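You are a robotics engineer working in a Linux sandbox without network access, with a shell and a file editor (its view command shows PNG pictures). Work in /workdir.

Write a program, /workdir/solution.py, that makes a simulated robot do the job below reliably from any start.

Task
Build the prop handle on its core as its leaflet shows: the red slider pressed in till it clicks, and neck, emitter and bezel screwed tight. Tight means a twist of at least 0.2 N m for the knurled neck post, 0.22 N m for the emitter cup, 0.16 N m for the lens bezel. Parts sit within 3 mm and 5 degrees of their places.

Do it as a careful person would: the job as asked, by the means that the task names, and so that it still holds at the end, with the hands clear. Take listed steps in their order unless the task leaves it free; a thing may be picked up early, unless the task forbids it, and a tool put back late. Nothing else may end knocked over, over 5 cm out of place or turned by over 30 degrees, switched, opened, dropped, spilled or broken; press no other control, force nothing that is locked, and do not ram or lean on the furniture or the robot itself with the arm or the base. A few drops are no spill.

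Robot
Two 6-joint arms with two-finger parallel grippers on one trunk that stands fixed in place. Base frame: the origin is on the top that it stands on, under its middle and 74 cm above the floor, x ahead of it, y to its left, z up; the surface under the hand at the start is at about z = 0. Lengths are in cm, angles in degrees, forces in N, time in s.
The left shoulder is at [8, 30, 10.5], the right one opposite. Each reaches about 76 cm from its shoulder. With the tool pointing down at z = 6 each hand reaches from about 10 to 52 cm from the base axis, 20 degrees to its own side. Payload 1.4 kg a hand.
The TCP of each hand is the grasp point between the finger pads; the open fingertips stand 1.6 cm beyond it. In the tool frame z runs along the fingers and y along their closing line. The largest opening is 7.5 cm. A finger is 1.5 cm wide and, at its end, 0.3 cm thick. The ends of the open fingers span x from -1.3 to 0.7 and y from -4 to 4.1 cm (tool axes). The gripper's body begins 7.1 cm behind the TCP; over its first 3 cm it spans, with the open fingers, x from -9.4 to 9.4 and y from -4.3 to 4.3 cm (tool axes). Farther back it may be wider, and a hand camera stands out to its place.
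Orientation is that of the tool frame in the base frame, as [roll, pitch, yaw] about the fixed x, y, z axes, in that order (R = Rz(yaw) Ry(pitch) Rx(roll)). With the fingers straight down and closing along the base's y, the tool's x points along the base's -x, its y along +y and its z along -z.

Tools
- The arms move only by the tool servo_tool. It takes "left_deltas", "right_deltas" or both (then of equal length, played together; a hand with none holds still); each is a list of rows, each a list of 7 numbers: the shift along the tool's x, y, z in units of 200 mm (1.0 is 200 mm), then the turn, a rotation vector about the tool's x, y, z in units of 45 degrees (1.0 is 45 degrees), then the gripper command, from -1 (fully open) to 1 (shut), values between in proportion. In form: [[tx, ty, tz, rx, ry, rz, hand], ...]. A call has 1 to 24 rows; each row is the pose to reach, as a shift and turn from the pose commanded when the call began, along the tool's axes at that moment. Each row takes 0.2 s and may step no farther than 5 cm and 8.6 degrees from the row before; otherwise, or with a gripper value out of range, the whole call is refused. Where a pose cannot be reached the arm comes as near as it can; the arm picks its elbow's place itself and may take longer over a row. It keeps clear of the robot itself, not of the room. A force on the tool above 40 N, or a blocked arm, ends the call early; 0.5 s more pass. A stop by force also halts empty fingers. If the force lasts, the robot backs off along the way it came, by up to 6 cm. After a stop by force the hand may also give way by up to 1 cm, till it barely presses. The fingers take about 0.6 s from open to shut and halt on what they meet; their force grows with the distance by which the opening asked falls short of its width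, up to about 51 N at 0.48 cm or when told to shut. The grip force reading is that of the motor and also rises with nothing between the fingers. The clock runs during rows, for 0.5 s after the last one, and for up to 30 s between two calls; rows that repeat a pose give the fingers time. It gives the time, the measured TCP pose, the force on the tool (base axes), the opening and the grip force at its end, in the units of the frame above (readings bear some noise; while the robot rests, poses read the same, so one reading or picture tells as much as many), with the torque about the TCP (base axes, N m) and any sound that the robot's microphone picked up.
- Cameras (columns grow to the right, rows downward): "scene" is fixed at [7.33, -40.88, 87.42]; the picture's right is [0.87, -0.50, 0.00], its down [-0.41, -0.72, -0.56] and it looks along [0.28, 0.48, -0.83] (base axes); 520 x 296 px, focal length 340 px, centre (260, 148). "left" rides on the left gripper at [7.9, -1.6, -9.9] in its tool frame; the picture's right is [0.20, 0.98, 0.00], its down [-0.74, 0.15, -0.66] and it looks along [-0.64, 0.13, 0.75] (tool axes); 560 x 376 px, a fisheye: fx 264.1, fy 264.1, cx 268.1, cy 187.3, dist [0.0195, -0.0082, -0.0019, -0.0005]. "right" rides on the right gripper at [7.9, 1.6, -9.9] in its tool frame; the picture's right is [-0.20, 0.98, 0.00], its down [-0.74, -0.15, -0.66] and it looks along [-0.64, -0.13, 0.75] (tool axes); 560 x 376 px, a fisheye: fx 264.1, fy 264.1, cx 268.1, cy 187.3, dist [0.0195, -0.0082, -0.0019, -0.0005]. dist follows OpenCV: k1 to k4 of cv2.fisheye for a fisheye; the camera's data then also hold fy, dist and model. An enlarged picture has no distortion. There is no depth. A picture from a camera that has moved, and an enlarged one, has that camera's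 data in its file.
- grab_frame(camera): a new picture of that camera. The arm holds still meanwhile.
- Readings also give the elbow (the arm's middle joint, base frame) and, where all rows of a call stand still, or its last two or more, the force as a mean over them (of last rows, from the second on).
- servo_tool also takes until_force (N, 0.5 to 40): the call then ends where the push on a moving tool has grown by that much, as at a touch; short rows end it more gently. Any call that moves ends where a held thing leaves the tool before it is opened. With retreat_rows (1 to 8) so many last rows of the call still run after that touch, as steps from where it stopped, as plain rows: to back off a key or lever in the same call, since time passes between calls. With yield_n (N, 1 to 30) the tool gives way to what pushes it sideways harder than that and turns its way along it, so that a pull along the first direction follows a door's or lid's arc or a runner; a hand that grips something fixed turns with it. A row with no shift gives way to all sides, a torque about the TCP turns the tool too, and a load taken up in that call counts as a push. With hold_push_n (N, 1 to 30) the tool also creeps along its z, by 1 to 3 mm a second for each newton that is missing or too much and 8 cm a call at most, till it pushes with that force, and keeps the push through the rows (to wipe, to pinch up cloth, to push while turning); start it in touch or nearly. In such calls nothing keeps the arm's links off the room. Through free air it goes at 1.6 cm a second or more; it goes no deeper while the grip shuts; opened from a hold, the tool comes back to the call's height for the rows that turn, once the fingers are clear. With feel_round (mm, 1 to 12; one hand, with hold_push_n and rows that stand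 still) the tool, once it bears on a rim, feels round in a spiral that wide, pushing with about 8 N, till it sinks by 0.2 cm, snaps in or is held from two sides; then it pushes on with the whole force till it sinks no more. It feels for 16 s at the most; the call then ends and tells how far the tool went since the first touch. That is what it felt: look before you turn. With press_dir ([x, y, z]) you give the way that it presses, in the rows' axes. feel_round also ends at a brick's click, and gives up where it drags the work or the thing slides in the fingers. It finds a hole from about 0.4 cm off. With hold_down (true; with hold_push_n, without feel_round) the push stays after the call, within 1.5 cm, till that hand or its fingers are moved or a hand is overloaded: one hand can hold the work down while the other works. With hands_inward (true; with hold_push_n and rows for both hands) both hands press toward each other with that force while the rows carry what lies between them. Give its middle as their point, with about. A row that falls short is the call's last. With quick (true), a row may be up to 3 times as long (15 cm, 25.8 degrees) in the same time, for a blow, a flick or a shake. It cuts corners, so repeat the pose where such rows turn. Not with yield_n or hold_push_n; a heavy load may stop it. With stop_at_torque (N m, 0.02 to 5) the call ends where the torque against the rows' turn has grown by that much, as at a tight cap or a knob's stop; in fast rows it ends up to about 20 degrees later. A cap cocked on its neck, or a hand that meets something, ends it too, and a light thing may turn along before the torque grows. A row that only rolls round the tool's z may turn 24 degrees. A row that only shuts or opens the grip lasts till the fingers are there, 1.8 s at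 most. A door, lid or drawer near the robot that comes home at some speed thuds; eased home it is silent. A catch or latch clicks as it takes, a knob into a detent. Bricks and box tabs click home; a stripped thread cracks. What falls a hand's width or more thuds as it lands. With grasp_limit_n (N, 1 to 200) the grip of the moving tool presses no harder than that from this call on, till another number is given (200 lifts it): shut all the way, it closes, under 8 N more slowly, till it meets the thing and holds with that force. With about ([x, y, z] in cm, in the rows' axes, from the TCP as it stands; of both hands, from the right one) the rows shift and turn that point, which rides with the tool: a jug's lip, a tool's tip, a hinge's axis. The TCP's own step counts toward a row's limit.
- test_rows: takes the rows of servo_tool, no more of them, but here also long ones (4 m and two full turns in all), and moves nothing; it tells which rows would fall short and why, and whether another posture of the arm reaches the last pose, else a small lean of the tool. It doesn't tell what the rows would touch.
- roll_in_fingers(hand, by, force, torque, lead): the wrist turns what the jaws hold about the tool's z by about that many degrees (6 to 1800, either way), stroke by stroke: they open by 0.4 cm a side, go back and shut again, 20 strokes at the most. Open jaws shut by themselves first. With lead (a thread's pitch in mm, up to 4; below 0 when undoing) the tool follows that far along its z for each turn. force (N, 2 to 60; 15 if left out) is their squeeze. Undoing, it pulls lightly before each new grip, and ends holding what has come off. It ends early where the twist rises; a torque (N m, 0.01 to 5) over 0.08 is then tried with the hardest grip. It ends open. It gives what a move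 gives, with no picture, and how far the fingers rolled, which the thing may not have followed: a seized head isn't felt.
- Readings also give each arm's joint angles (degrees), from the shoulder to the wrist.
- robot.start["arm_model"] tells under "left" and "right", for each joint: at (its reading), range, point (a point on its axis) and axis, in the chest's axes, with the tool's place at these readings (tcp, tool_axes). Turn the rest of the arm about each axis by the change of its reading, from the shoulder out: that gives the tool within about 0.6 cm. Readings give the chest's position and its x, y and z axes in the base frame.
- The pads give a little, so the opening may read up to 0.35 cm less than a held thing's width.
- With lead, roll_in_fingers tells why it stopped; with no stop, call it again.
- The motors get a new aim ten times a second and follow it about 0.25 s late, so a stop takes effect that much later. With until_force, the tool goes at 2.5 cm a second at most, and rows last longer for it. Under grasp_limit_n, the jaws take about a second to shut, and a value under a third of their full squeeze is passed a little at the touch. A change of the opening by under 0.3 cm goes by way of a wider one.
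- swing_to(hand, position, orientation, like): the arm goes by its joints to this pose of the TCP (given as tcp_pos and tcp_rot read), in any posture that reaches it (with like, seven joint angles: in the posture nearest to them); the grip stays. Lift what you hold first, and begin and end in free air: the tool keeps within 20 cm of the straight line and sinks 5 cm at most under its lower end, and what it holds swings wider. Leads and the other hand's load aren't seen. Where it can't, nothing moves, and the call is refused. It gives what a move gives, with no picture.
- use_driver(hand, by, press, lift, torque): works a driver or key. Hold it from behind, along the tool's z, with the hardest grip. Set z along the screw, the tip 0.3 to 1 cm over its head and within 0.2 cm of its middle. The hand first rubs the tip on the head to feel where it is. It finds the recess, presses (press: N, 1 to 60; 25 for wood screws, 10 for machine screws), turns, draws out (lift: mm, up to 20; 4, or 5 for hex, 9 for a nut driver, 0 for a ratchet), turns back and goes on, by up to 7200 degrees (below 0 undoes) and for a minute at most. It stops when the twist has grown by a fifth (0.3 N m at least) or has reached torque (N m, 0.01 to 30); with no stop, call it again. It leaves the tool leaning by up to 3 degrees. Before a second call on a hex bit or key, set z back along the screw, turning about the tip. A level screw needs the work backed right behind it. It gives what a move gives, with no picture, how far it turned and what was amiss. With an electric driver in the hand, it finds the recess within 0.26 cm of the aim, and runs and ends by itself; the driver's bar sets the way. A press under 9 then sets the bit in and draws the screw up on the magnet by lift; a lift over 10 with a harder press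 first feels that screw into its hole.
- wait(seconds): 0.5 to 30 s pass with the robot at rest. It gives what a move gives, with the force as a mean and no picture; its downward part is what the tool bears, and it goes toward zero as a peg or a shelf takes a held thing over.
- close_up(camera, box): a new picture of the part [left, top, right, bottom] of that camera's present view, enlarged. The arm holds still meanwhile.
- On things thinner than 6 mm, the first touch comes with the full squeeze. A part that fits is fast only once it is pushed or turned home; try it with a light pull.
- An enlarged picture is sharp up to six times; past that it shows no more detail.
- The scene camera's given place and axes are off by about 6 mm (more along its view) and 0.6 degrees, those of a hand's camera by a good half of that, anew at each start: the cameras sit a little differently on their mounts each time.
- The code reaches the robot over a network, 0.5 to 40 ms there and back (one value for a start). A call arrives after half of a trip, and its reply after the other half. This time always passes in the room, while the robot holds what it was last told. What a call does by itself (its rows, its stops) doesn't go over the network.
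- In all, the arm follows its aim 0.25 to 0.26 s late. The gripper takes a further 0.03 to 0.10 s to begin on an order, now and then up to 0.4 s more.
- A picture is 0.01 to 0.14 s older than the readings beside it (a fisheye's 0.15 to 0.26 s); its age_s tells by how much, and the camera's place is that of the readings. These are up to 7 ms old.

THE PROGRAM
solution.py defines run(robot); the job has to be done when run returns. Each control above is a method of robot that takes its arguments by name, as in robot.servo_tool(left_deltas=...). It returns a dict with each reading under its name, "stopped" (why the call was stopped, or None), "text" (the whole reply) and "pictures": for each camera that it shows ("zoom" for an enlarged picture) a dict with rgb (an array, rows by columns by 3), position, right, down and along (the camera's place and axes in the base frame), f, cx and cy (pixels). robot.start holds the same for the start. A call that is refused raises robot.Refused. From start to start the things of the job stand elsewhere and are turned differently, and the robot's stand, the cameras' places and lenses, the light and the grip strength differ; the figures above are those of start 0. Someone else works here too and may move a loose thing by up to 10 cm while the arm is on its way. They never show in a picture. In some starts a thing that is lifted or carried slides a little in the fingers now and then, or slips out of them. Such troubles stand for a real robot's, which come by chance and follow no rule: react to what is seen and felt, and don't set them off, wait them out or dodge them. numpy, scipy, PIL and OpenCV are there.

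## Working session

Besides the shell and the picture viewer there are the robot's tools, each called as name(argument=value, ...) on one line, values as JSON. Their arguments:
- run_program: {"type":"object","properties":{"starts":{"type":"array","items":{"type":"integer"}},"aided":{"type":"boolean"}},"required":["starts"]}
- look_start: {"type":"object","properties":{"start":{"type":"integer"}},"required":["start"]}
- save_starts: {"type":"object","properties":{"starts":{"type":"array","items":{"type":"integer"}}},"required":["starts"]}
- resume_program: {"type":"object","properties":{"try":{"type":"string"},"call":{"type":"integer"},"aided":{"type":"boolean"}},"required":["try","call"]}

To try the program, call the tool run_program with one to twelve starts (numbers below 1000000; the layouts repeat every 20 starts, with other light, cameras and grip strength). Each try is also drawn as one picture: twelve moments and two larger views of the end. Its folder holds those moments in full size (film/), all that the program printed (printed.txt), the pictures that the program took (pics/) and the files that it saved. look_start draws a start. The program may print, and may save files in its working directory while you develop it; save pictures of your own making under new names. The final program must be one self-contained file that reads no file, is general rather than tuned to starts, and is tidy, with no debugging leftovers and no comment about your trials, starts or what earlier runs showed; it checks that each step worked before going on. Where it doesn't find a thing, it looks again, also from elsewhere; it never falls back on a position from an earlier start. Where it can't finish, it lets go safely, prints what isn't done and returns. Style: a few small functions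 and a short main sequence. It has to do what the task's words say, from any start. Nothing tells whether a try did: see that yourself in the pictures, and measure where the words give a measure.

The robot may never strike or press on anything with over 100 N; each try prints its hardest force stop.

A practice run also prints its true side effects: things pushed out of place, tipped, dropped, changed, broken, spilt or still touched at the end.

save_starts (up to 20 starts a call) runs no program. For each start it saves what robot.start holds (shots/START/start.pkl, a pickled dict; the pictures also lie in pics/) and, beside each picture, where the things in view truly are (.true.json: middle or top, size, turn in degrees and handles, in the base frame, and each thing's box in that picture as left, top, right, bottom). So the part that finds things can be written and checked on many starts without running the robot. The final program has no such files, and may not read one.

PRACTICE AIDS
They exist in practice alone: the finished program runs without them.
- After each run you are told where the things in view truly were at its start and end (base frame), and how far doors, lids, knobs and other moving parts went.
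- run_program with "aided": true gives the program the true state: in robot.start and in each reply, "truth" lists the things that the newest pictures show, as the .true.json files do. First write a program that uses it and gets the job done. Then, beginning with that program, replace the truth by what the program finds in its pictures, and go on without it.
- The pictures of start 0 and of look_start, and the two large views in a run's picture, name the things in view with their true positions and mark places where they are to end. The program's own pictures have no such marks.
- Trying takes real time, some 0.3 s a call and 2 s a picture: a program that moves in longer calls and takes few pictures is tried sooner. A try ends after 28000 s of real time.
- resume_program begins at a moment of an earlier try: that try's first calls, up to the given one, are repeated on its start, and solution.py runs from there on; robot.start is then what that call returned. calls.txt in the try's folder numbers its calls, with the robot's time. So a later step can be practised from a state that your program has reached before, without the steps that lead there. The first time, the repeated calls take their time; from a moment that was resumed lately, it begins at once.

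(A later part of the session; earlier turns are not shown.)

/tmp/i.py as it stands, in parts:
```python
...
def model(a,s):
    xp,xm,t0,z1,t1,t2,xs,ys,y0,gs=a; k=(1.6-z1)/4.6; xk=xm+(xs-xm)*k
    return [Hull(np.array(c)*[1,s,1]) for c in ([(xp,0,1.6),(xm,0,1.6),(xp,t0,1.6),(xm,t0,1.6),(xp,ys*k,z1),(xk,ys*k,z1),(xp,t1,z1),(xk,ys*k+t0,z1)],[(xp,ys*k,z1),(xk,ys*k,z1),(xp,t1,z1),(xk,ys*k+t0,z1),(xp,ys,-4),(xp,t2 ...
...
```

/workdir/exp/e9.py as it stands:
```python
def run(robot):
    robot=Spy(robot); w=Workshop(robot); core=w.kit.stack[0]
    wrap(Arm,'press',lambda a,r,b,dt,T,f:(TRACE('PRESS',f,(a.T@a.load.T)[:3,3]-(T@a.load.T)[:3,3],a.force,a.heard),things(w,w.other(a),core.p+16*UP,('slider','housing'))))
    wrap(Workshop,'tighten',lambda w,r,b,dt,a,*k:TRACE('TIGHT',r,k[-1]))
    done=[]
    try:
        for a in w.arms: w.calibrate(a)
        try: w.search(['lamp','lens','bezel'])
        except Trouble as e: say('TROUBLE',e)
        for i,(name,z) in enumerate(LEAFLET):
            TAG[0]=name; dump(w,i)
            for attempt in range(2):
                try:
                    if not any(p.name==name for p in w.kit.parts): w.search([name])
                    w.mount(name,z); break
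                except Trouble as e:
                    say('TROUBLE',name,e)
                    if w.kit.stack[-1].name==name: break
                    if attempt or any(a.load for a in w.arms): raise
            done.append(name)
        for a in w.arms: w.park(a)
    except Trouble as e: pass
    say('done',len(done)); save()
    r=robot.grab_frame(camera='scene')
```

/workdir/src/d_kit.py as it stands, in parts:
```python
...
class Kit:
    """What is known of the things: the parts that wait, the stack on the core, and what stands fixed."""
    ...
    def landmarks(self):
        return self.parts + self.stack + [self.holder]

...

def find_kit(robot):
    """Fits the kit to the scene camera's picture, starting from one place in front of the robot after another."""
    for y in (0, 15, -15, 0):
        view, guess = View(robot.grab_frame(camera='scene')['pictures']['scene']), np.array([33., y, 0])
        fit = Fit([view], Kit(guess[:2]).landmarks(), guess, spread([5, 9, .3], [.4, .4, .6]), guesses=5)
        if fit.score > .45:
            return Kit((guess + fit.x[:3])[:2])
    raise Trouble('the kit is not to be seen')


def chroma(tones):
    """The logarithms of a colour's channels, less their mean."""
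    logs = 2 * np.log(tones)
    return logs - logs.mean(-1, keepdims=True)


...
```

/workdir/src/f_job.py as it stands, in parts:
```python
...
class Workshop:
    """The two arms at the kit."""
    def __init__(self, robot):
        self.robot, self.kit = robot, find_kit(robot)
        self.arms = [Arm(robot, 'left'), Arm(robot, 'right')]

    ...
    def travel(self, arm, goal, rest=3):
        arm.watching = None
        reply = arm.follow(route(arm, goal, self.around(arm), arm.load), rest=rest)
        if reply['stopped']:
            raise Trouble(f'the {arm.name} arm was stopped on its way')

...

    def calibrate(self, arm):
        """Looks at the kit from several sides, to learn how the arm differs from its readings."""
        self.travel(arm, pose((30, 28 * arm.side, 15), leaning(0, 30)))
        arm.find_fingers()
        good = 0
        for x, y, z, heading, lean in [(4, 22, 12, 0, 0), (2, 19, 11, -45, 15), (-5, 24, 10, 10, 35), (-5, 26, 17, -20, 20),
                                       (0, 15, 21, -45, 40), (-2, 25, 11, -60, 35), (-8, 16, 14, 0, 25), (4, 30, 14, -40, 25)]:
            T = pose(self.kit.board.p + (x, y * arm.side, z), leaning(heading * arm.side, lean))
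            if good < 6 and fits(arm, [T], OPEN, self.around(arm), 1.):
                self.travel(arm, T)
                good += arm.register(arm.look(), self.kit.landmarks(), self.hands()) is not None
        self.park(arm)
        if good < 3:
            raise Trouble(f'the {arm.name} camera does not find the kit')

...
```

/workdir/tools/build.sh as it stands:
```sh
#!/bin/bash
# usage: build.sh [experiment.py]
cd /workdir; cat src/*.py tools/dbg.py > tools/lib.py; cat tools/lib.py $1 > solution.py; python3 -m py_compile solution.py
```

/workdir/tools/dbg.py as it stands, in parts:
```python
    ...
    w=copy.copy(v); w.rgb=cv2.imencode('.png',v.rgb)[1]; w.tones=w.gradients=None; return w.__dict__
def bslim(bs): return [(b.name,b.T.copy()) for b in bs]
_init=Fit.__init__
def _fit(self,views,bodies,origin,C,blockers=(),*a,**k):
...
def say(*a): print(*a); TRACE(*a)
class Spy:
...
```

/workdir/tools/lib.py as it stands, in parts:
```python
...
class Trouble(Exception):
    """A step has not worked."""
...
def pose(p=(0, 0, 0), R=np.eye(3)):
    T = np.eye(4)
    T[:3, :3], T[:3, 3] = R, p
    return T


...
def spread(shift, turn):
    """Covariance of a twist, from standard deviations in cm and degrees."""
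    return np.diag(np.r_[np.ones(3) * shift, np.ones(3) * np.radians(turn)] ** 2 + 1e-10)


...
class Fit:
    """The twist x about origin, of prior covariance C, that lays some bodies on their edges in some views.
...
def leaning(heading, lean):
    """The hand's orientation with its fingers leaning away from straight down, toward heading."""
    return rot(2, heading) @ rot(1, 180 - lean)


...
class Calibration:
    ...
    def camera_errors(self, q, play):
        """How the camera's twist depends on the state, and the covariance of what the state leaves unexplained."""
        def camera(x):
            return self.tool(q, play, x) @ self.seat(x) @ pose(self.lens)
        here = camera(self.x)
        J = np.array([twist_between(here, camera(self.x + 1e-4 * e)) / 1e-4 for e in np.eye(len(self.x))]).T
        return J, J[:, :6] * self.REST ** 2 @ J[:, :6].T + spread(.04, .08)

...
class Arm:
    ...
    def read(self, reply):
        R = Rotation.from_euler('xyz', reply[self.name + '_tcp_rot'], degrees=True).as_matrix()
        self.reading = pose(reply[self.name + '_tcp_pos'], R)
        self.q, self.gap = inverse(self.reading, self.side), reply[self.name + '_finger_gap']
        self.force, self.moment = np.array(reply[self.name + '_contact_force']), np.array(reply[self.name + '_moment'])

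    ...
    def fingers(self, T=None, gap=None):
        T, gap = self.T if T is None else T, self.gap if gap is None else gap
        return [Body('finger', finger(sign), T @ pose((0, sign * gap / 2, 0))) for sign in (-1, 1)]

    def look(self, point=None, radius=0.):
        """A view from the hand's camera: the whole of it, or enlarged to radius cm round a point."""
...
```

View /workdir/v/a.png

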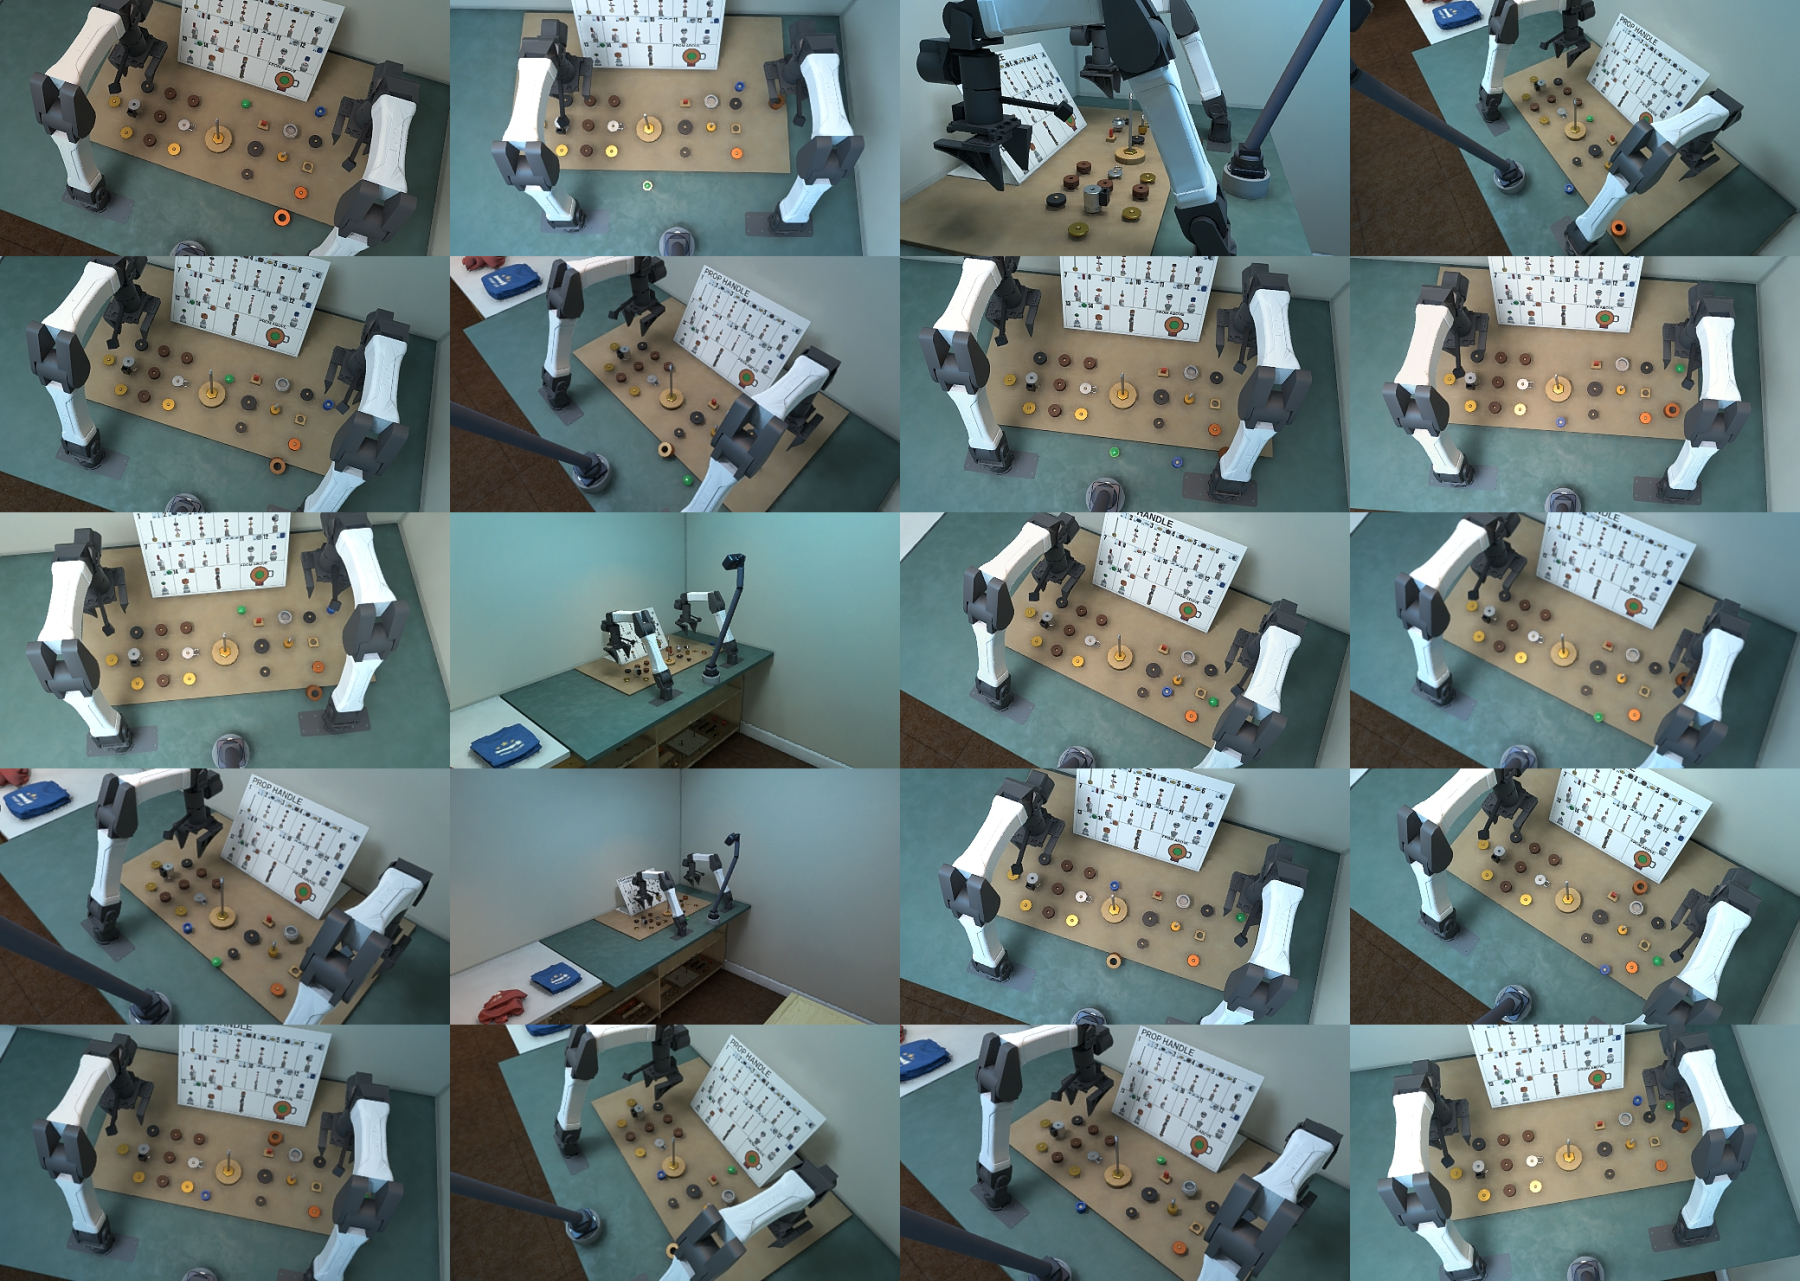

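```bash
cd /workdir && python3 - <<'E'
import re
p='src/d_kit.py'; s=open(p).read()
a=s.index('def find_kit(robot):'); b=s.index('def chroma(tones):')
s=s[:a]+s[b:]; open(p,'w').write(s)
p='src/f_job.py'; s=open(p).read()
s=s.replace("""        self.robot, self.kit = robot, find_kit(robot)
""","""        self.robot, self.kit = robot, Kit((33, 3))
""")
s=s.replace("""    def calibrate(self, arm):
""","""    def find_kit(self):
        \"\"\"Finds the kit in a hand camera's view: the best of some fits that begin at several places in front of the robot.\"\"\"
        for x, y, heading in ((22, 26, -25), (26, 30, -50), (24, 28, 0)):
            for arm in self.arms:
                self.travel(arm, pose((x, y * arm.side, 15), leaning(heading * arm.side, 0)))
                view, (J, _) = arm.look(), arm.model.camera_errors(arm.q, arm.play)
                C, guesses = J @ arm.model.C @ J.T + spread([2.5, 2.5, 0], 0), [(x, y) for x in (29, 35) for y in range(-10, 21, 6)]
                trials = [(Fit([view], Kit(guess).landmarks(), view.eye, C, arm.fingers()), guess) for guess in guesses]
                fit, guess = max(trials, key=lambda trial: trial[0].score)
                if fit.score > .45:
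                    return Kit(guess + (fit.x[:3] @ fit.motion[:3, :3])[:2])
        raise Trouble('the kit is not to be seen')

    def calibrate(self, arm):
""")
open(p,'w').write(s)
p='tools/dbg.py'; s=open(p).read()
s=s.replace("for b in bs]\n_init","for b in bs if hasattr(b,'name')]\n_init"); open(p,'w').write(s)
E
cat > exp/e10.py <<'E'
def run(robot):
    robot=Spy(robot); w=Workshop(robot)
    try:
        k=w.find_kit(); say('K',k.board.p[:2],[l.split()[5] for l in open('trace.txt') if ' fit ' in l])
        w.arms.reverse(); n=NFIT[0]; k=w.find_kit(); say('K',k.board.p[:2],[l.split()[5] for l in open('trace.txt') if ' fit ' in l][n:])
    except Trouble as e: say(e)
E
tools/build.sh exp/e10.py
```

```text
(no output)
```

run_program(starts=[22,29,33,23])

```text
start 22: the program ran to its end; ended at 16 s after 4 calls; force stops 0; side effects: none; picture: runs/026_start22/film.png
truly, at the start (base frame, cm): belt ring middle [29.3, 4.1, 2.3], turned -90.0 degrees; ribbed collar middle [37.1, 20.0, 2.5], turned -90.0 degrees; leather grip ring middle [21.5, 12.5, 2.8], turned -90.0 degrees; brass spacer middle [29.3, 27.5, 2.3], turned -90.0 degrees; leather grip ring middle [37.1, 5.0, 2.8], turned -90.0 degrees; brass spacer middle [21.5, 20.0, 2.3], turned -90.0 degrees; leather grip ring middle [29.3, 12.5, 2.8], turned -90.0 degrees; brass spacer middle [21.5, 5.0, 2.3], turned -90.0 degrees; leather grip ring middle [37.1, 12.5, 2.8], turned -90.0 degrees; switch housing middle [28.6, 20.0, 4.1], turned -90.0 degrees; copper ring middle [21.5, -32.6, 2.4], turned -90.0 degrees; medium cooling fin middle [37.1, -32.6, 2.5], turned -90.0 degrees; large cooling fin middle [29.3, -17.0, 2.5], turned -90.0 degrees; switch slider middle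 [37.1, -17.0, 3.0], turned -90.0 degrees; knurled neck post middle [29.3, -24.8, 4.9], turned -90.0 degrees; emitter cup middle [37.1, -24.8, 3.6], turned -90.0 degrees
truly, at the end (base frame, cm): belt ring middle [29.3, 4.1, 2.3], turned -90.0 degrees; ribbed collar middle [37.1, 20.0, 2.5], turned -90.0 degrees; leather grip ring middle [21.5, 12.5, 2.8], turned -90.0 degrees; brass spacer middle [29.3, 27.5, 2.3], turned -90.0 degrees; leather grip ring middle [37.1, 5.0, 2.8], turned -90.0 degrees; brass spacer middle [21.5, 20.0, 2.3], turned -90.0 degrees; leather grip ring middle [29.3, 12.5, 2.8], turned -90.0 degrees; brass spacer middle [21.5, 5.0, 2.3], turned -90.0 degrees; leather grip ring middle [37.1, 12.5, 2.8], turned -90.0 degrees; switch housing middle [28.6, 20.0, 4.1], turned -90.0 degrees; copper ring middle [21.5, -32.6, 2.4], turned -90.0 degrees; small cooling fin middle [21.5, -17.0, 2.5], turned -90.0 degrees; medium cooling fin middle [37.1, -32.6, 2.5], turned -90.0 degrees; large cooling fin middle [29.3, -17.0, 2.5], turned -90.0 degrees; lamp module middle [12.3, -0.2, 1.2], turned -103.0 degrees; green lens middle [18.6, -8.5, 2.2], turned 99.0 degrees
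K [30.08 -5.17] ['s=0.72', 's=0.73', 's=0.73', 's=0.22', 's=0.18', 's=0.16', 's=0.73', 's=0.73', 's=0.26', 's=0.25', 's=0.21', 's=0.15']
K [29.19 -6.01] ['s=0.68', 's=0.65', 's=0.63', 's=0.25', 's=0.23', 's=0.21', 's=0.68', 's=0.68', 's=0.62', 's=0.24', 's=0.22', 's=0.28']

start 29: the program ran to its end; ended at 17 s after 4 calls; force stops 0; side effects: none; picture: runs/026_start29/film.png
truly, at the start (base frame, cm): belt ring middle [34.3, 9.1, 2.3], turned -90.0 degrees; ribbed collar middle [42.1, 25.0, 2.5], turned -90.0 degrees; leather grip ring middle [26.5, 17.5, 2.8], turned -90.0 degrees; brass spacer middle [34.3, 32.5, 2.3], turned -90.0 degrees; leather grip ring middle [42.1, 10.0, 2.8], turned -90.0 degrees; brass spacer middle [26.5, 25.0, 2.3], turned -90.0 degrees; leather grip ring middle [34.3, 17.5, 2.8], turned -90.0 degrees; brass spacer middle [26.5, 10.0, 2.3], turned -90.0 degrees; leather grip ring middle [42.1, 17.5, 2.8], turned -90.0 degrees; switch housing middle [33.6, 25.0, 4.1], turned -90.0 degrees; copper ring middle [26.5, -27.6, 2.4], turned -90.0 degrees; small cooling fin middle [26.5, -12.0, 2.5], turned -90.0 degrees; medium cooling fin middle [42.1, -27.6, 2.5], turned -90.0 degrees; large cooling fin middle [34.3, -12.0, 2.5], turned -90.0 degrees; lamp module middle [34.3, -46.6, 1.3], turned -10.0 degrees; green lens middle [24.6, -36.7, 2.2], turned 143.0 degrees
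truly, at the end (base frame, cm): belt ring middle [34.3, 9.1, 2.3], turned -90.0 degrees; ribbed collar middle [42.1, 25.0, 2.5], turned -90.0 degrees; leather grip ring middle [26.5, 17.5, 2.8], turned -90.0 degrees; brass spacer middle [34.3, 32.5, 2.3], turned -90.0 degrees; leather grip ring middle [42.1, 10.0, 2.8], turned -90.0 degrees; brass spacer middle [26.5, 25.0, 2.3], turned -90.0 degrees; leather grip ring middle [34.3, 17.5, 2.8], turned -90.0 degrees; brass spacer middle [26.5, 10.0, 2.3], turned -90.0 degrees; leather grip ring middle [42.1, 17.5, 2.8], turned -90.0 degrees; switch housing middle [33.6, 25.0, 4.1], turned -90.0 degrees; copper ring middle [26.5, -27.6, 2.4], turned -90.0 degrees; small cooling fin middle [26.5, -12.0, 2.5], turned -90.0 degrees; medium cooling fin middle [42.1, -27.6, 2.5], turned -90.0 degrees; large cooling fin middle [34.3, -12.0, 2.5], turned -90.0 degrees; lamp module middle [34.3, -46.6, 1.3], turned -10.0 degrees; green lens middle [24.6, -36.7, 2.2], turned 143.0 degrees
K [34.36 -1.33] ['s=0.27', 's=0.74', 's=0.74', 's=0.73', 's=0.31', 's=0.18', 's=0.24', 's=0.74', 's=0.74', 's=0.74', 's=0.19', 's=0.20']
K [34.56 -1.22] ['s=0.67', 's=0.67', 's=0.68', 's=0.19', 's=0.24', 's=0.20', 's=0.20', 's=0.67', 's=0.67', 's=0.67', 's=0.23', 's=0.24']

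start 33: the program ran to its end; ended at 15 s after 4 calls; force stops 0; side effects: none; picture: runs/026_start33/film.png
truly, at the start (base frame, cm): belt ring middle [34.3, 24.1, 2.3], turned -90.0 degrees; ribbed collar middle [42.1, 40.0, 2.5], turned -90.0 degrees; leather grip ring middle [26.5, 32.5, 2.8], turned -90.0 degrees; brass spacer middle [34.3, 47.5, 2.3], turned -90.0 degrees; leather grip ring middle [42.1, 25.0, 2.8], turned -90.0 degrees; brass spacer middle [26.5, 40.0, 2.3], turned -90.0 degrees; leather grip ring middle [34.3, 32.5, 2.8], turned -90.0 degrees; brass spacer middle [26.5, 25.0, 2.3], turned -90.0 degrees; leather grip ring middle [42.1, 32.5, 2.8], turned -90.0 degrees; switch housing middle [33.6, 40.0, 4.1], turned -90.0 degrees; copper ring middle [26.5, -12.6, 2.4], turned -90.0 degrees; medium cooling fin middle [42.1, -12.6, 2.5], turned -90.0 degrees; large cooling fin middle [34.3, 3.0, 2.5], turned -90.0 degrees; lamp module middle [47.4, -7.1, 2.4], turned 19.0 degrees; switch slider middle [42.1, 3.0, 3.0], turned -90.0 degrees; knurled neck post middle [34.3, -4.8, 4.9], turned -90.0 degrees
truly, at the end (base frame, cm): belt ring middle [34.3, 24.1, 2.3], turned -90.0 degrees; ribbed collar middle [42.1, 40.0, 2.5], turned -90.0 degrees; leather grip ring middle [26.5, 32.5, 2.8], turned -90.0 degrees; brass spacer middle [34.3, 47.5, 2.3], turned -90.0 degrees; leather grip ring middle [42.1, 25.0, 2.8], turned -90.0 degrees; brass spacer middle [26.5, 40.0, 2.3], turned -90.0 degrees; leather grip ring middle [34.3, 32.5, 2.8], turned -90.0 degrees; brass spacer middle [26.5, 25.0, 2.3], turned -90.0 degrees; leather grip ring middle [42.1, 32.5, 2.8], turned -90.0 degrees; switch housing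 middle [33.6, 40.0, 4.1], turned -90.0 degrees; copper ring middle [26.5, -12.6, 2.4], turned -90.0 degrees; small cooling fin middle [26.5, 3.0, 2.5], turned -90.0 degrees; medium cooling fin middle [42.1, -12.6, 2.5], turned -90.0 degrees; large cooling fin middle [34.3, 3.0, 2.5], turned -90.0 degrees; lamp module middle [47.4, -7.1, 2.4], turned 19.0 degrees; green lens middle [17.7, 9.6, 1.0], turned 84.0 degrees
K [34.89 14.19] ['s=0.18', 's=0.24', 's=0.24', 's=0.67', 's=0.67', 's=0.67', 's=0.18', 's=0.23', 's=0.24', 's=0.67', 's=0.67', 's=0.67']
K [34.   14.45] ['s=0.21', 's=0.21', 's=0.45', 's=0.58', 's=0.58', 's=0.59', 's=0.22', 's=0.22', 's=0.22', 's=0.58', 's=0.58', 's=0.59']

start 23: the program ran to its end; ended at 17 s after 4 calls; force stops 0; side effects: none; picture: runs/026_start23/film.png
truly, at the start (base frame, cm): belt ring middle [29.3, 14.1, 2.3], turned -90.0 degrees; ribbed collar middle [37.1, 30.0, 2.5], turned -90.0 degrees; leather grip ring middle [21.5, 22.5, 2.8], turned -90.0 degrees; brass spacer middle [29.3, 37.5, 2.3], turned -90.0 degrees; leather grip ring middle [37.1, 15.0, 2.8], turned -90.0 degrees; brass spacer middle [21.5, 30.0, 2.3], turned -90.0 degrees; leather grip ring middle [29.3, 22.5, 2.8], turned -90.0 degrees; brass spacer middle [21.5, 15.0, 2.3], turned -90.0 degrees; leather grip ring middle [37.1, 22.5, 2.8], turned -90.0 degrees; switch housing middle [28.6, 30.0, 4.1], turned -90.0 degrees; copper ring middle [21.5, -22.6, 2.4], turned -90.0 degrees; small cooling fin middle [21.5, -7.0, 2.5], turned -90.0 degrees; medium cooling fin middle [37.1, -22.6, 2.5], turned -90.0 degrees; large cooling fin middle [29.3, -7.0, 2.5], turned -90.0 degrees; lamp module middle [14.0, -13.7, 1.2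], turned 144.0 degrees; green lens middle [36.4, 5.7, 2.2], turned 71.0 degrees
truly, at the end (base frame, cm): belt ring middle [29.3, 14.1, 2.3], turned -90.0 degrees; ribbed collar middle [37.1, 30.0, 2.5], turned -90.0 degrees; leather grip ring middle [21.5, 22.5, 2.8], turned -90.0 degrees; brass spacer middle [29.3, 37.5, 2.3], turned -90.0 degrees; leather grip ring middle [37.1, 15.0, 2.8], turned -90.0 degrees; brass spacer middle [21.5, 30.0, 2.3], turned -90.0 degrees; leather grip ring middle [29.3, 22.5, 2.8], turned -90.0 degrees; brass spacer middle [21.5, 15.0, 2.3], turned -90.0 degrees; leather grip ring middle [37.1, 22.5, 2.8], turned -90.0 degrees; switch housing middle [28.6, 30.0, 4.1], turned -90.0 degrees; copper ring middle [21.5, -22.6, 2.4], turned -90.0 degrees; small cooling fin middle [21.5, -7.0, 2.5], turned -90.0 degrees; medium cooling fin middle [37.1, -22.6, 2.5], turned -90.0 degrees; large cooling fin middle [29.3, -7.0, 2.5], turned -90.0 degrees; lamp module middle [14.0, -13.7, 1.2], turned 144.0 degrees; green lens middle [36.4, 5.7, 2.2], turned 71.0 degrees
K [29.54  3.62] ['s=0.27', 's=0.73', 's=0.73', 's=0.73', 's=0.23', 's=0.16', 's=0.25', 's=0.73', 's=0.73', 's=0.73', 's=0.26', 's=0.18']
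K [29.09  3.85] ['s=0.16', 's=0.67', 's=0.66', 's=0.66', 's=0.65', 's=0.24', 's=0.24', 's=0.24', 's=0.67', 's=0.66', 's=0.67', 's=0.20']
```

```bash
cd /workdir && sed -i 's/robot=Spy(robot); w=Workshop(robot); core=w.kit.stack\[0\]/robot=Spy(robot); w=Workshop(robot); w.kit=w.find_kit(); core=w.kit.stack[0]/' exp/e9.py && sed -i 's/for x in (29, 35) for y in range(-10, 21, 6)\]/for y in range(-9, 22, 6)]/; s/guesses = J @ arm.model.C @ J.T + spread(\[2.5, 2.5, 0\], 0), \[(x, y) /guesses = J @ arm.model.C @ J.T + spread([3, 2.5, 0], 0), [(32, y) /' src/f_job.py && grep -n "guesses =" src/f_job.py && tools/build.sh exp/e9.py
```

```text
36:                C, guesses = J @ arm.model.C @ J.T + spread([3, 2.5, 0], 0), [(32, y) for y in range(-9, 22, 6)]
```

run_program(starts=[20,22,33], aided=true)

```text
start 20: the program crashed; ended at 557 s after 333 calls; force stops 1, the hardest at 44 N; side effects: prop key is still touched; picture: runs/027_start20/film.png
truly, at the start (base frame, cm): belt ring middle [34.3, 14.1, 2.3], turned -90.0 degrees; ribbed collar middle [42.1, 30.0, 2.5], turned -90.0 degrees; leather grip ring middle [26.5, 22.5, 2.8], turned -90.0 degrees; brass spacer middle [34.3, 37.5, 2.3], turned -90.0 degrees; leather grip ring middle [42.1, 15.0, 2.8], turned -90.0 degrees; brass spacer middle [26.5, 30.0, 2.3], turned -90.0 degrees; leather grip ring middle [34.3, 22.5, 2.8], turned -90.0 degrees; brass spacer middle [26.5, 15.0, 2.3], turned -90.0 degrees; leather grip ring middle [42.1, 22.5, 2.8], turned -90.0 degrees; switch housing middle [33.6, 30.0, 4.1], turned -90.0 degrees; copper ring middle [26.5, -22.6, 2.4], turned -90.0 degrees; small cooling fin middle [26.5, -7.0, 2.5], turned -90.0 degrees; medium cooling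 fin middle [42.1, -22.6, 2.5], turned -90.0 degrees; large cooling fin middle [34.3, -7.0, 2.5], turned -90.0 degrees; lamp module middle [51.5, -21.6, 2.4], turned 124.0 degrees; green lens middle [46.7, 0.0, 2.2], turned 127.0 degrees
truly, at the end (base frame, cm): belt ring middle [33.6, 3.2, 3.9], turned -90.0 degrees; ribbed collar middle [33.5, 4.1, 4.6], turned -116.0 degrees; leather grip ring middle [33.5, 4.2, 5.9], turned -152.0 degrees; brass spacer middle [33.5, 4.2, 7.0], turned -153.0 degrees; leather grip ring middle [33.5, 4.3, 8.0], turned -117.0 degrees; brass spacer middle [33.5, 4.3, 9.0], turned -81.0 degrees; leather grip ring middle [33.5, 4.4, 10.1], turned -117.0 degrees; brass spacer middle [33.5, 4.4, 11.1], turned -80.0 degrees; leather grip ring middle [33.6, 4.5, 12.2], turned -117.0 degrees; switch housing middle [32.8, 4.6, 15.1], turned -91.0 degrees; small cooling fin middle [26.5, -7.0, 2.5], turned -90.0 degrees; medium cooling fin middle [42.1, -22.6, 2.5], turned -90.0 degrees; large cooling fin middle [34.3, -7.0, 2.5], turned -90.0 degrees; lamp module middle [51.5, -21.6, 2.4], turned 124.0 degrees; green lens middle [46.7, 0.0, 2.2], turned 127.0 degrees; switch slider middle [31.1, 4.7, 16.9], turned -91.0 degrees
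Traceback (most recent call last):
  File "solution.py", line 1340, in run
    w.mount(name,z); break
    ~~~~~~~^^^^^^^^
  File "solution.py", line 1230, in mount
    self.press_in(name, housing.T @ pose((-2.45, 0, height - housing.p[2])), housing.p[2] + housing.height - height)
    ~~~~~~~~~~~~~^^^^^^^^^^^^^^^^^^^^^^^^^^^^^^^^^^^^^^^^^^^^^^^^^^^^^^^^^^^^^^^^^^^^^^^^^^^^^^^^^^^^^^^^^^^^^^^^^^^
  File "solution.py", line 1181, in press_in
    arm.press(raised(seat, .1) @ inv(arm.load.T), force)
    ~~~~~~~~~^^^^^^^^^^^^^^^^^^^^^^^^^^^^^^^^^^^^^^^^^^^
  File "solution.py", line 1286, in g
    t=time.process_time(); r=f(self,*a,**k)
                             ~^^^^^^^^^^^^^
  File "solution.py", line 624, in press
    self.servo([forward(q + torques * (1 / STIFFNESS + self.model.x[6:12]), self.side)[0]] * 3, free=False)
    ~~~~~~~~~~^^^^^^^^^^^^^^^^^^^^^^^^^^^^^^^^^^^^^^^^^^^^^^^^^^^^^^^^^^^^^^^^^^^^^^^^^^^^^^^^^^^^^^^^^^^^^
  File "solution.py", line 1286, in g
    t=time.process_time(); r=f(self,*a,**k)
                             ~^^^^^^^^^^^^^
  File "solution.py", line 585, in servo
    reply = self.robot.servo_tool(**{self.name + '_deltas': rows}, **options)
  File "solution.py", line 1268, in g
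    NCALL[0]+=1; r=f(**kw)
                   ~^^^^^^
Refused: row 1 steps farther than a row can; nothing moved

start 22: the program ran to its end; ended at 377 s after 228 calls; force stops 0; side effects: none; picture: runs/027_start22/film.png
truly, at the start (base frame, cm): belt ring middle [29.3, 4.1, 2.3], turned -90.0 degrees; ribbed collar middle [37.1, 20.0, 2.5], turned -90.0 degrees; leather grip ring middle [21.5, 12.5, 2.8], turned -90.0 degrees; brass spacer middle [29.3, 27.5, 2.3], turned -90.0 degrees; leather grip ring middle [37.1, 5.0, 2.8], turned -90.0 degrees; brass spacer middle [21.5, 20.0, 2.3], turned -90.0 degrees; leather grip ring middle [29.3, 12.5, 2.8], turned -90.0 degrees; brass spacer middle [21.5, 5.0, 2.3], turned -90.0 degrees; leather grip ring middle [37.1, 12.5, 2.8], turned -90.0 degrees; switch housing middle [28.6, 20.0, 4.1], turned -90.0 degrees; copper ring middle [21.5, -32.6, 2.4], turned -90.0 degrees; medium cooling fin middle [37.1, -32.6, 2.5], turned -90.0 degrees; large cooling fin middle [29.3, -17.0, 2.5], turned -90.0 degrees; switch slider middle [37.1, -17.0, 3.0], turned -90.0 degrees; knurled neck post middle [29.3, -24.8, 4.9], turned -90.0 degrees; emitter cup middle [37.1, -24.8, 3.6], turned -90.0 degrees
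truly, at the end (base frame, cm): belt ring middle [28.5, -6.8, 3.8], turned -89.0 degrees; ribbed collar middle [28.4, -6.0, 4.6], turned -129.0 degrees; leather grip ring middle [28.5, -6.0, 5.9], turned -125.0 degrees; brass spacer middle [28.4, -5.9, 6.9], turned -164.0 degrees; leather grip ring middle [28.4, -5.9, 8.0], turned -92.0 degrees; brass spacer middle [23.6, 13.1, 1.9], turned -107.0 degrees; leather grip ring middle [29.3, 12.5, 2.8], turned -90.0 degrees; brass spacer middle [21.5, 5.0, 2.3], turned -90.0 degrees; leather grip ring middle [37.1, 12.5, 2.8], turned -90.0 degrees; switch housing middle [28.6, 20.0, 4.1], turned -90.0 degrees; copper ring middle [21.5, -32.6, 2.4], turned -90.0 degrees; small cooling fin middle [21.5, -17.0, 2.5], turned -90.0 degrees; medium cooling fin middle [37.1, -32.6, 2.5], turned -90.0 degrees; large cooling fin middle [29.3, -17.0, 2.5], turned -90.0 degrees; lamp module middle [12.3, -0.2, 1.2], turned -103.0 degrees; green lens middle [18.6, -8.5, 2.2], turned 99.0 degrees
TROUBLE brass spacer the left arm was stopped on its way
done 5

start 33: the program crashed; ended at 656 s after 452 calls; force stops 1, the hardest at 41 N; side effects: prop key is still touched; picture: runs/027_start33/film.png
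truly, at the start (base frame, cm): belt ring middle [34.3, 24.1, 2.3], turned -90.0 degrees; ribbed collar middle [42.1, 40.0, 2.5], turned -90.0 degrees; leather grip ring middle [26.5, 32.5, 2.8], turned -90.0 degrees; brass spacer middle [34.3, 47.5, 2.3], turned -90.0 degrees; leather grip ring middle [42.1, 25.0, 2.8], turned -90.0 degrees; brass spacer middle [26.5, 40.0, 2.3], turned -90.0 degrees; leather grip ring middle [34.3, 32.5, 2.8], turned -90.0 degrees; brass spacer middle [26.5, 25.0, 2.3], turned -90.0 degrees; leather grip ring middle [42.1, 32.5, 2.8], turned -90.0 degrees; switch housing middle [33.6, 40.0, 4.1], turned -90.0 degrees; copper ring middle [26.5, -12.6, 2.4], turned -90.0 degrees; medium cooling fin middle [42.1, -12.6, 2.5], turned -90.0 degrees; large cooling fin middle [34.3, 3.0, 2.5], turned -90.0 degrees; lamp module middle [47.4, -7.1, 2.4], turned 19.0 degrees; switch slider middle [42.1, 3.0, 3.0], turned -90.0 degrees; knurled neck post middle [34.3, -4.8, 4.9], turned -90.0 degrees
truly, at the end (base frame, cm): belt ring middle [33.6, 13.1, 3.9], turned -90.0 degrees; ribbed collar middle [33.6, 14.0, 4.6], turned -144.0 degrees; leather grip ring middle [33.6, 14.0, 5.9], turned 180.0 degrees; brass spacer middle [33.7, 13.9, 7.0], turned -144.0 degrees; leather grip ring middle [33.8, 13.9, 8.0], turned -108.0 degrees; brass spacer middle [33.8, 13.9, 9.0], turned -180.0 degrees; leather grip ring middle [33.8, 13.9, 10.1], turned -144.0 degrees; brass spacer middle [33.9, 13.9, 11.1], turned -144.0 degrees; leather grip ring middle [33.9, 13.8, 12.2], turned -146.0 degrees; switch housing middle [33.3, 13.8, 15.1], turned -93.0 degrees; small cooling fin middle [26.5, 3.0, 2.5], turned -90.0 degrees; medium cooling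 fin middle [42.1, -12.6, 2.5], turned -90.0 degrees; large cooling fin middle [34.3, 3.0, 2.5], turned -90.0 degrees; lamp module middle [47.4, -7.1, 2.4], turned 19.0 degrees; green lens middle [17.7, 9.6, 1.0], turned 84.0 degrees; switch slider middle [31.6, 13.9, 17.0], turned -96.0 degrees
Traceback (most recent call last):
  File "solution.py", line 1340, in run
    w.mount(name,z); break
    ~~~~~~~^^^^^^^^
  File "solution.py", line 1230, in mount
    self.press_in(name, housing.T @ pose((-2.45, 0, height - housing.p[2])), housing.p[2] + housing.height - height)
    ~~~~~~~~~~~~~^^^^^^^^^^^^^^^^^^^^^^^^^^^^^^^^^^^^^^^^^^^^^^^^^^^^^^^^^^^^^^^^^^^^^^^^^^^^^^^^^^^^^^^^^^^^^^^^^^^
  File "solution.py", line 1181, in press_in
    arm.press(raised(seat, .1) @ inv(arm.load.T), force)
    ~~~~~~~~~^^^^^^^^^^^^^^^^^^^^^^^^^^^^^^^^^^^^^^^^^^^
  File "solution.py", line 1286, in g
    t=time.process_time(); r=f(self,*a,**k)
                             ~^^^^^^^^^^^^^
  File "solution.py", line 624, in press
    self.servo([forward(q + torques * (1 / STIFFNESS + self.model.x[6:12]), self.side)[0]] * 3, free=False)
    ~~~~~~~~~~^^^^^^^^^^^^^^^^^^^^^^^^^^^^^^^^^^^^^^^^^^^^^^^^^^^^^^^^^^^^^^^^^^^^^^^^^^^^^^^^^^^^^^^^^^^^^
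  File "solution.py", line 1286, in g
    t=time.process_time(); r=f(self,*a,**k)
                             ~^^^^^^^^^^^^^
  File "solution.py", line 585, in servo
    reply = self.robot.servo_tool(**{self.name + '_deltas': rows}, **options)
  File "solution.py", line 1268, in g
    NCALL[0]+=1; r=f(**kw)
                   ~^^^^^^
Refused: row 1 steps farther than a row can; nothing moved
```

```bash
cd /workdir; grep -n "CHOOSE slider" runs/027_start20/trace.txt; sed -n '/CHOOSE slider/,$p' runs/027_start20/trace.txt | grep -v "^\[.*\] fit" | cut -c1-330
```

```text
432:[301] CHOOSE slider right heading 90 lean 40 cpu 0.0
[301] CHOOSE slider right heading 90 lean 40 cpu 0.0
[302] servo_tool l 24  t 518.9 p [27.46, 31.07, 17.36] F [0.2, -0.5, 2.2] M [0.04, 0.02, 0.01] gap 4.45 0.2 |  
[303] servo_tool l 2  t 519.8 p [26.42, 32.44, 17.0] F [1.6, -0.1, 1.1] M [0.01, 0.0, 0.0] gap 4.45 0.0 |  
[303] TRAVEL left [26. 32. 17.] 0 cpu 0.2
[304] servo_tool r 16  t 523.6 p [42.17, -7.45, 9.42] F [0.0, 0.4, -0.3] M [-0.01, 0.02, -0.03] gap 2.15 0.0 |  
[304] TRAVEL right [41.8  -8.24  9.14] 90 cpu 0.1
[307] servo_tool r 3  t 525.5 p [42.24, -7.55, 6.68] F [0.1, 0.8, 0.6] M [-0.01, 0.04, -0.03] gap 2.15 0.1 |  
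[308] servo_tool r 4 {'until_force': 8} t 526.9 p [42.23, -7.58, 5.34] F [-0.4, -0.2, 0.9] M [0.0, 0.02, -0.01] gap 2.15 0.1 |  
[309] servo_tool r 2  t 527.8 p [42.22, -7.58, 5.34] F [0.0, 0.7, 1.3] M [-0.04, 0.0, 0.04] gap 2.15 0.1 |  
[310] servo_tool r 1 {'grasp_limit_n': 200} t 528.7 p [42.3, -7.52, 5.38] F [-1.8, -0.5, 0.5] M [0.0, -0.03, -0.04] gap 0.54 50.6 |  
[311] servo_tool r 4  t 530.1 p [42.35, -7.54, 7.0] F [-1.9, -0.1, -0.7] M [-0.02, -0.02, -0.02] gap 0.54 50.9 |  
[312] servo_tool r 2  t 531.0 p [42.3, -7.56, 11.08] F [0.2, -0.4, -1.4] M [-0.01, -0.01, -0.02] gap 0.54 51.1 |  
[313] servo_tool r 15  t 535.3 p [31.1, 3.39, 24.67] F [-0.3, 0.5, 0.6] M [-0.03, 0.01, 0.02] gap 0.54 51.3 |  
[313] TRAVEL right [30.75  2.86 24.16] 90 cpu 0.8
[314] servo_tool l 24  t 541.0 p [26.65, 14.95, 13.11] F [0.4, 0.1, 0.3] M [0.0, 0.03, -0.03] gap 7.45 0.1 |  
[315] servo_tool l 13  t 544.1 p [22.28, 3.88, 13.75] F [0.5, 0.2, -0.3] M [0.01, 0.01, 0.04] gap 7.45 0.0 |  
[315] TRAVEL left [21.75  3.53 13.2 ] 0 cpu 0.4
[316] servo_tool r 5  t 545.6 p [31.16, 3.69, 21.99] F [0.4, 0.1, -0.1] M [0.0, 0.0, -0.03] gap 0.54 50.9 |  
[317] servo_tool r 2  t 546.5 p [31.16, 3.69, 21.99] F [0.7, 0.9, 1.0] M [0.01, -0.03, 0.02] gap 0.54 50.9 |  
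[319] MEASURE slider seen 2 change [ 0.09 -0.    0.06] [ 0.82 -0.02  0.46] at [-2.27  0.07 17.73] tilt 0.8 
[320] servo_tool r 2  t 548.6 p [30.98, 3.66, 21.79] F [0.9, 0.1, -0.1] M [0.0, 0.0, 0.02] gap 0.54 50.5 |  
[321] servo_tool r 10 {'until_force': 5} t 551.2 p [30.94, 3.71, 19.89] F [1.4, 0.9, 0.8] M [0.01, 0.02, 0.05] gap 0.54 50.7 |  
[322] servo_tool r 1 {'until_force': 5} t 551.9 p [30.95, 3.7, 19.58] F [1.4, 1.3, 2.2] M [-0.04, -0.01, 0.01] gap 0.54 51.2 |  
[322] DOWN slider [-0.01  0.    0.11] (np.float64(2.0), 0.1, 0.9)
[323] servo_tool r 3  t 553.0 p [31.02, 3.79, 19.25] F [0.0, -1.3, 12.1] M [-0.13, -0.07, 0.01] gap 0.54 50.3 |  heard: snap
[323] PRESS 3 [ 0.06  0.12 -0.27] [ 0.  -1.3 12.1]  snap
[324] TRUTH [('switch housing', [32.7, 4.2, 15.0], -90.0, 0)]
[325] servo_tool r 3  t 554.1 p [31.02, 3.86, 18.92] F [-1.7, -4.1, 20.2] M [-0.37, -0.12, -0.1] gap 0.54 51.3 |  
[325] PRESS 6 [ 0.07  0.2  -0.54] [-1.7 -4.1 20.2]  snap
[326] TRUTH [('switch housing', [32.7, 4.2, 15.0], -90.0, 1)]
[327] servo_tool r 3  t 555.3 p [30.99, 3.91, 18.3] F [-3.2, -5.9, 27.3] M [-0.32, -0.18, -0.13] gap 0.54 50.9 |  
[327] PRESS 9 [-0.02  0.21 -1.17] [-3.2 -5.9 27.3]  snap
[328] TRUTH [('switch housing', [32.7, 4.3, 15.0], -90.0, 1)]
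[329] servo_tool r 3  t 556.5 p [30.93, 4.15, 18.08] F [-5.1, -8.0, 35.9] M [-0.39, -0.28, -0.22] gap 0.54 51.1 |  
[329] PRESS 12 [-0.14  0.48 -1.39] [-5.1 -8.  35.9]  snap
[330] TRUTH [('switch housing', [32.7, 4.6, 15.0], -91.0, 2)]
[331] servo_tool r 3  t 557.3 p [31.04, 4.45, 19.2] F [-1.8, -6.4, 13.5] M [-0.37, -0.13, -0.12] gap 0.54 51.1 | stopped in row 2 (right hand): the force on the tool passed its limit at 44 N (the readings are from after the stop); the commanded pose is now the measured one stops so far: 1, the hardest at 44 N stopped in row 2 (r
[331] PRESS 15 [-0.01  0.91 -0.35] [-1.8 -6.4 13.5]  snap
[332] TRUTH [('switch housing', [32.8, 4.6, 15.1], -91.0, 2)]
```

```bash
cd /workdir && tail -22 runs/027_start22/trace.txt | cut -c1-330; grep RECOG runs/027_*/trace.txt | cut -c1-200
```

```text
[213] servo_tool l 10 {'until_force': 7} t 353.3 p [28.43, -4.85, 17.48] F [0.3, -0.9, 0.9] M [0.06, 0.03, 0.0] gap 3.21 52.1 |  
[214] servo_tool l 14 {'until_force': 7} t 356.6 p [28.5, -4.86, 10.93] F [-1.3, 0.0, 0.6] M [0.04, -0.02, 0.01] gap 3.21 52.6 |  
[214] DOWN leather ring [-0.06 -0.02  2.39] (np.float64(11.850000000000001), np.float64(2.2500000000000098), 0.3)
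[215] servo_tool l 1  t 357.6 p [28.51, -4.91, 10.92] F [-0.5, 1.2, 0.2] M [0.02, -0.01, 0.04] gap 4.42 0.0 |  
[216] servo_tool l 7  t 359.5 p [26.17, -1.34, 13.43] F [0.0, -0.7, -1.1] M [0.01, -0.01, -0.03] gap 4.42 0.0 |  
[217] fit 88 5 bodies s=0.58 x=[ 0.12 -0.14 -0.14] [-0.07  0.05  0.06] cpu 0.4
[217] fit 89 leather ring s=0.55 x=[-0.07  0.1   0.08] [ 0.05 -0.12 -0.  ] cpu 0.3
[217] SEAT leather ring -0.0 ([28.4, -5.9, 8.0], -92.0, 0)
[217] CHOOSE brass spacer left heading 18 lean 40 cpu 0.2
[218] servo_tool l 23  t 365.8 p [20.96, 20.24, 6.74] F [0.2, -0.8, 0.6] M [-0.02, 0.0, 0.01] gap 5.03 0.1 |  
[218] TRAVEL left [21.59 20.58  7.09] 18 cpu 0.2
[219] fit 90 22 bodies s=0.73 x=[ 0.05 -0.06 -0.  ] [-0.19 -0.02  0.05] cpu 0.3
[220] fit 91 brass spacer s=0.79 x=[-0.01 -0.07  0.03] [-0.06 -0.09 -0.  ] cpu 0.2
[221] servo_tool l 3  t 367.6 p [20.81, 20.43, 3.96] F [0.0, -0.2, 0.9] M [-0.01, 0.05, -0.01] gap 5.03 0.0 |  
[222] servo_tool l 4 {'until_force': 8} t 368.9 p [20.83, 20.47, 2.66] F [0.0, 0.3, 0.2] M [0.01, 0.02, -0.02] gap 5.03 0.0 |  
[223] servo_tool l 2  t 369.9 p [20.91, 20.34, 2.72] F [0.5, 0.3, 1.0] M [-0.01, 0.0, 0.04] gap 5.03 0.1 |  
[224] servo_tool l 1 {'grasp_limit_n': 200} t 371.3 p [20.94, 20.38, 2.7] F [0.0, -0.6, 0.3] M [-0.03, 0.01, 0.03] gap 3.33 52.7 |  
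[225] servo_tool l 3  t 372.6 p [20.87, 20.42, 4.41] F [0.1, 0.5, -1.2] M [-0.02, 0.01, -0.03] gap 3.33 53.6 |  
[226] servo_tool l 2  t 373.5 p [20.93, 20.44, 8.43] F [0.6, 1.0, -1.9] M [-0.05, -0.07, 0.0] gap 3.33 53.0 |  
[227] servo_tool l 24  t 377.1 p [24.62, 9.75, 16.26] F [0.5, -1.4, 0.8] M [0.02, -0.01, -0.02] gap 0.01 38.1 | stopped in row 13 (left hand): the held thing left the tool; the commanded pose is now the measured one stopped in row 13 (left hand): the held thing left the tool; the commanded pose is now the measured one
[227] TROUBLE brass spacer the left arm was stopped on its way
[227] done 5
runs/027_start20/trace.txt:[37] RECOGNISE bezel [ 18.96 -20.11   0.23] (array([ 18.1 , -20.03,   1.28]), 0) cpu 2.7
runs/027_start20/trace.txt:[38] RECOGNISE lens [48.15  0.51  1.3 ] (array([46.56, -0.34,  2.23]), 0) cpu 4.5
runs/027_start20/trace.txt:[43] RECOGNISE lamp [ 53.46 -21.75   1.3 ] (array([ 51.4 , -22.06,   2.33]), 0) cpu 2.5
runs/027_start22/trace.txt:[39] RECOGNISE lamp [13.35  1.91  0.1 ] (array([13.01,  0.67,  1.14]), 0) cpu 2.2
runs/027_start22/trace.txt:[40] RECOGNISE lens [19.95 -7.07  1.3 ] (array([19.34, -7.63,  2.24]), 0) cpu 4.5
runs/027_start22/trace.txt:[44] RECOGNISE bezel [ 14.21 -21.1    0.13] (array([ 13.55, -20.04,   1.36]), 0) cpu 2.3
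runs/027_start33/trace.txt:[42] RECOGNISE lens [18.84 10.89  0.1 ] (array([18.28,  9.92,  1.03]), 0) cpu 3.6
runs/027_start33/trace.txt:[43] RECOGNISE lamp [50.33 -5.96  1.3 ] (array([47.97, -6.92,  2.33]), 0) cpu 2.4
runs/027_start33/trace.txt:[49] RECOGNISE bezel [ 46.66 -19.63   1.3 ] (array([ 44.11, -19.5 ,   2.52]), 0) cpu 2.6
```

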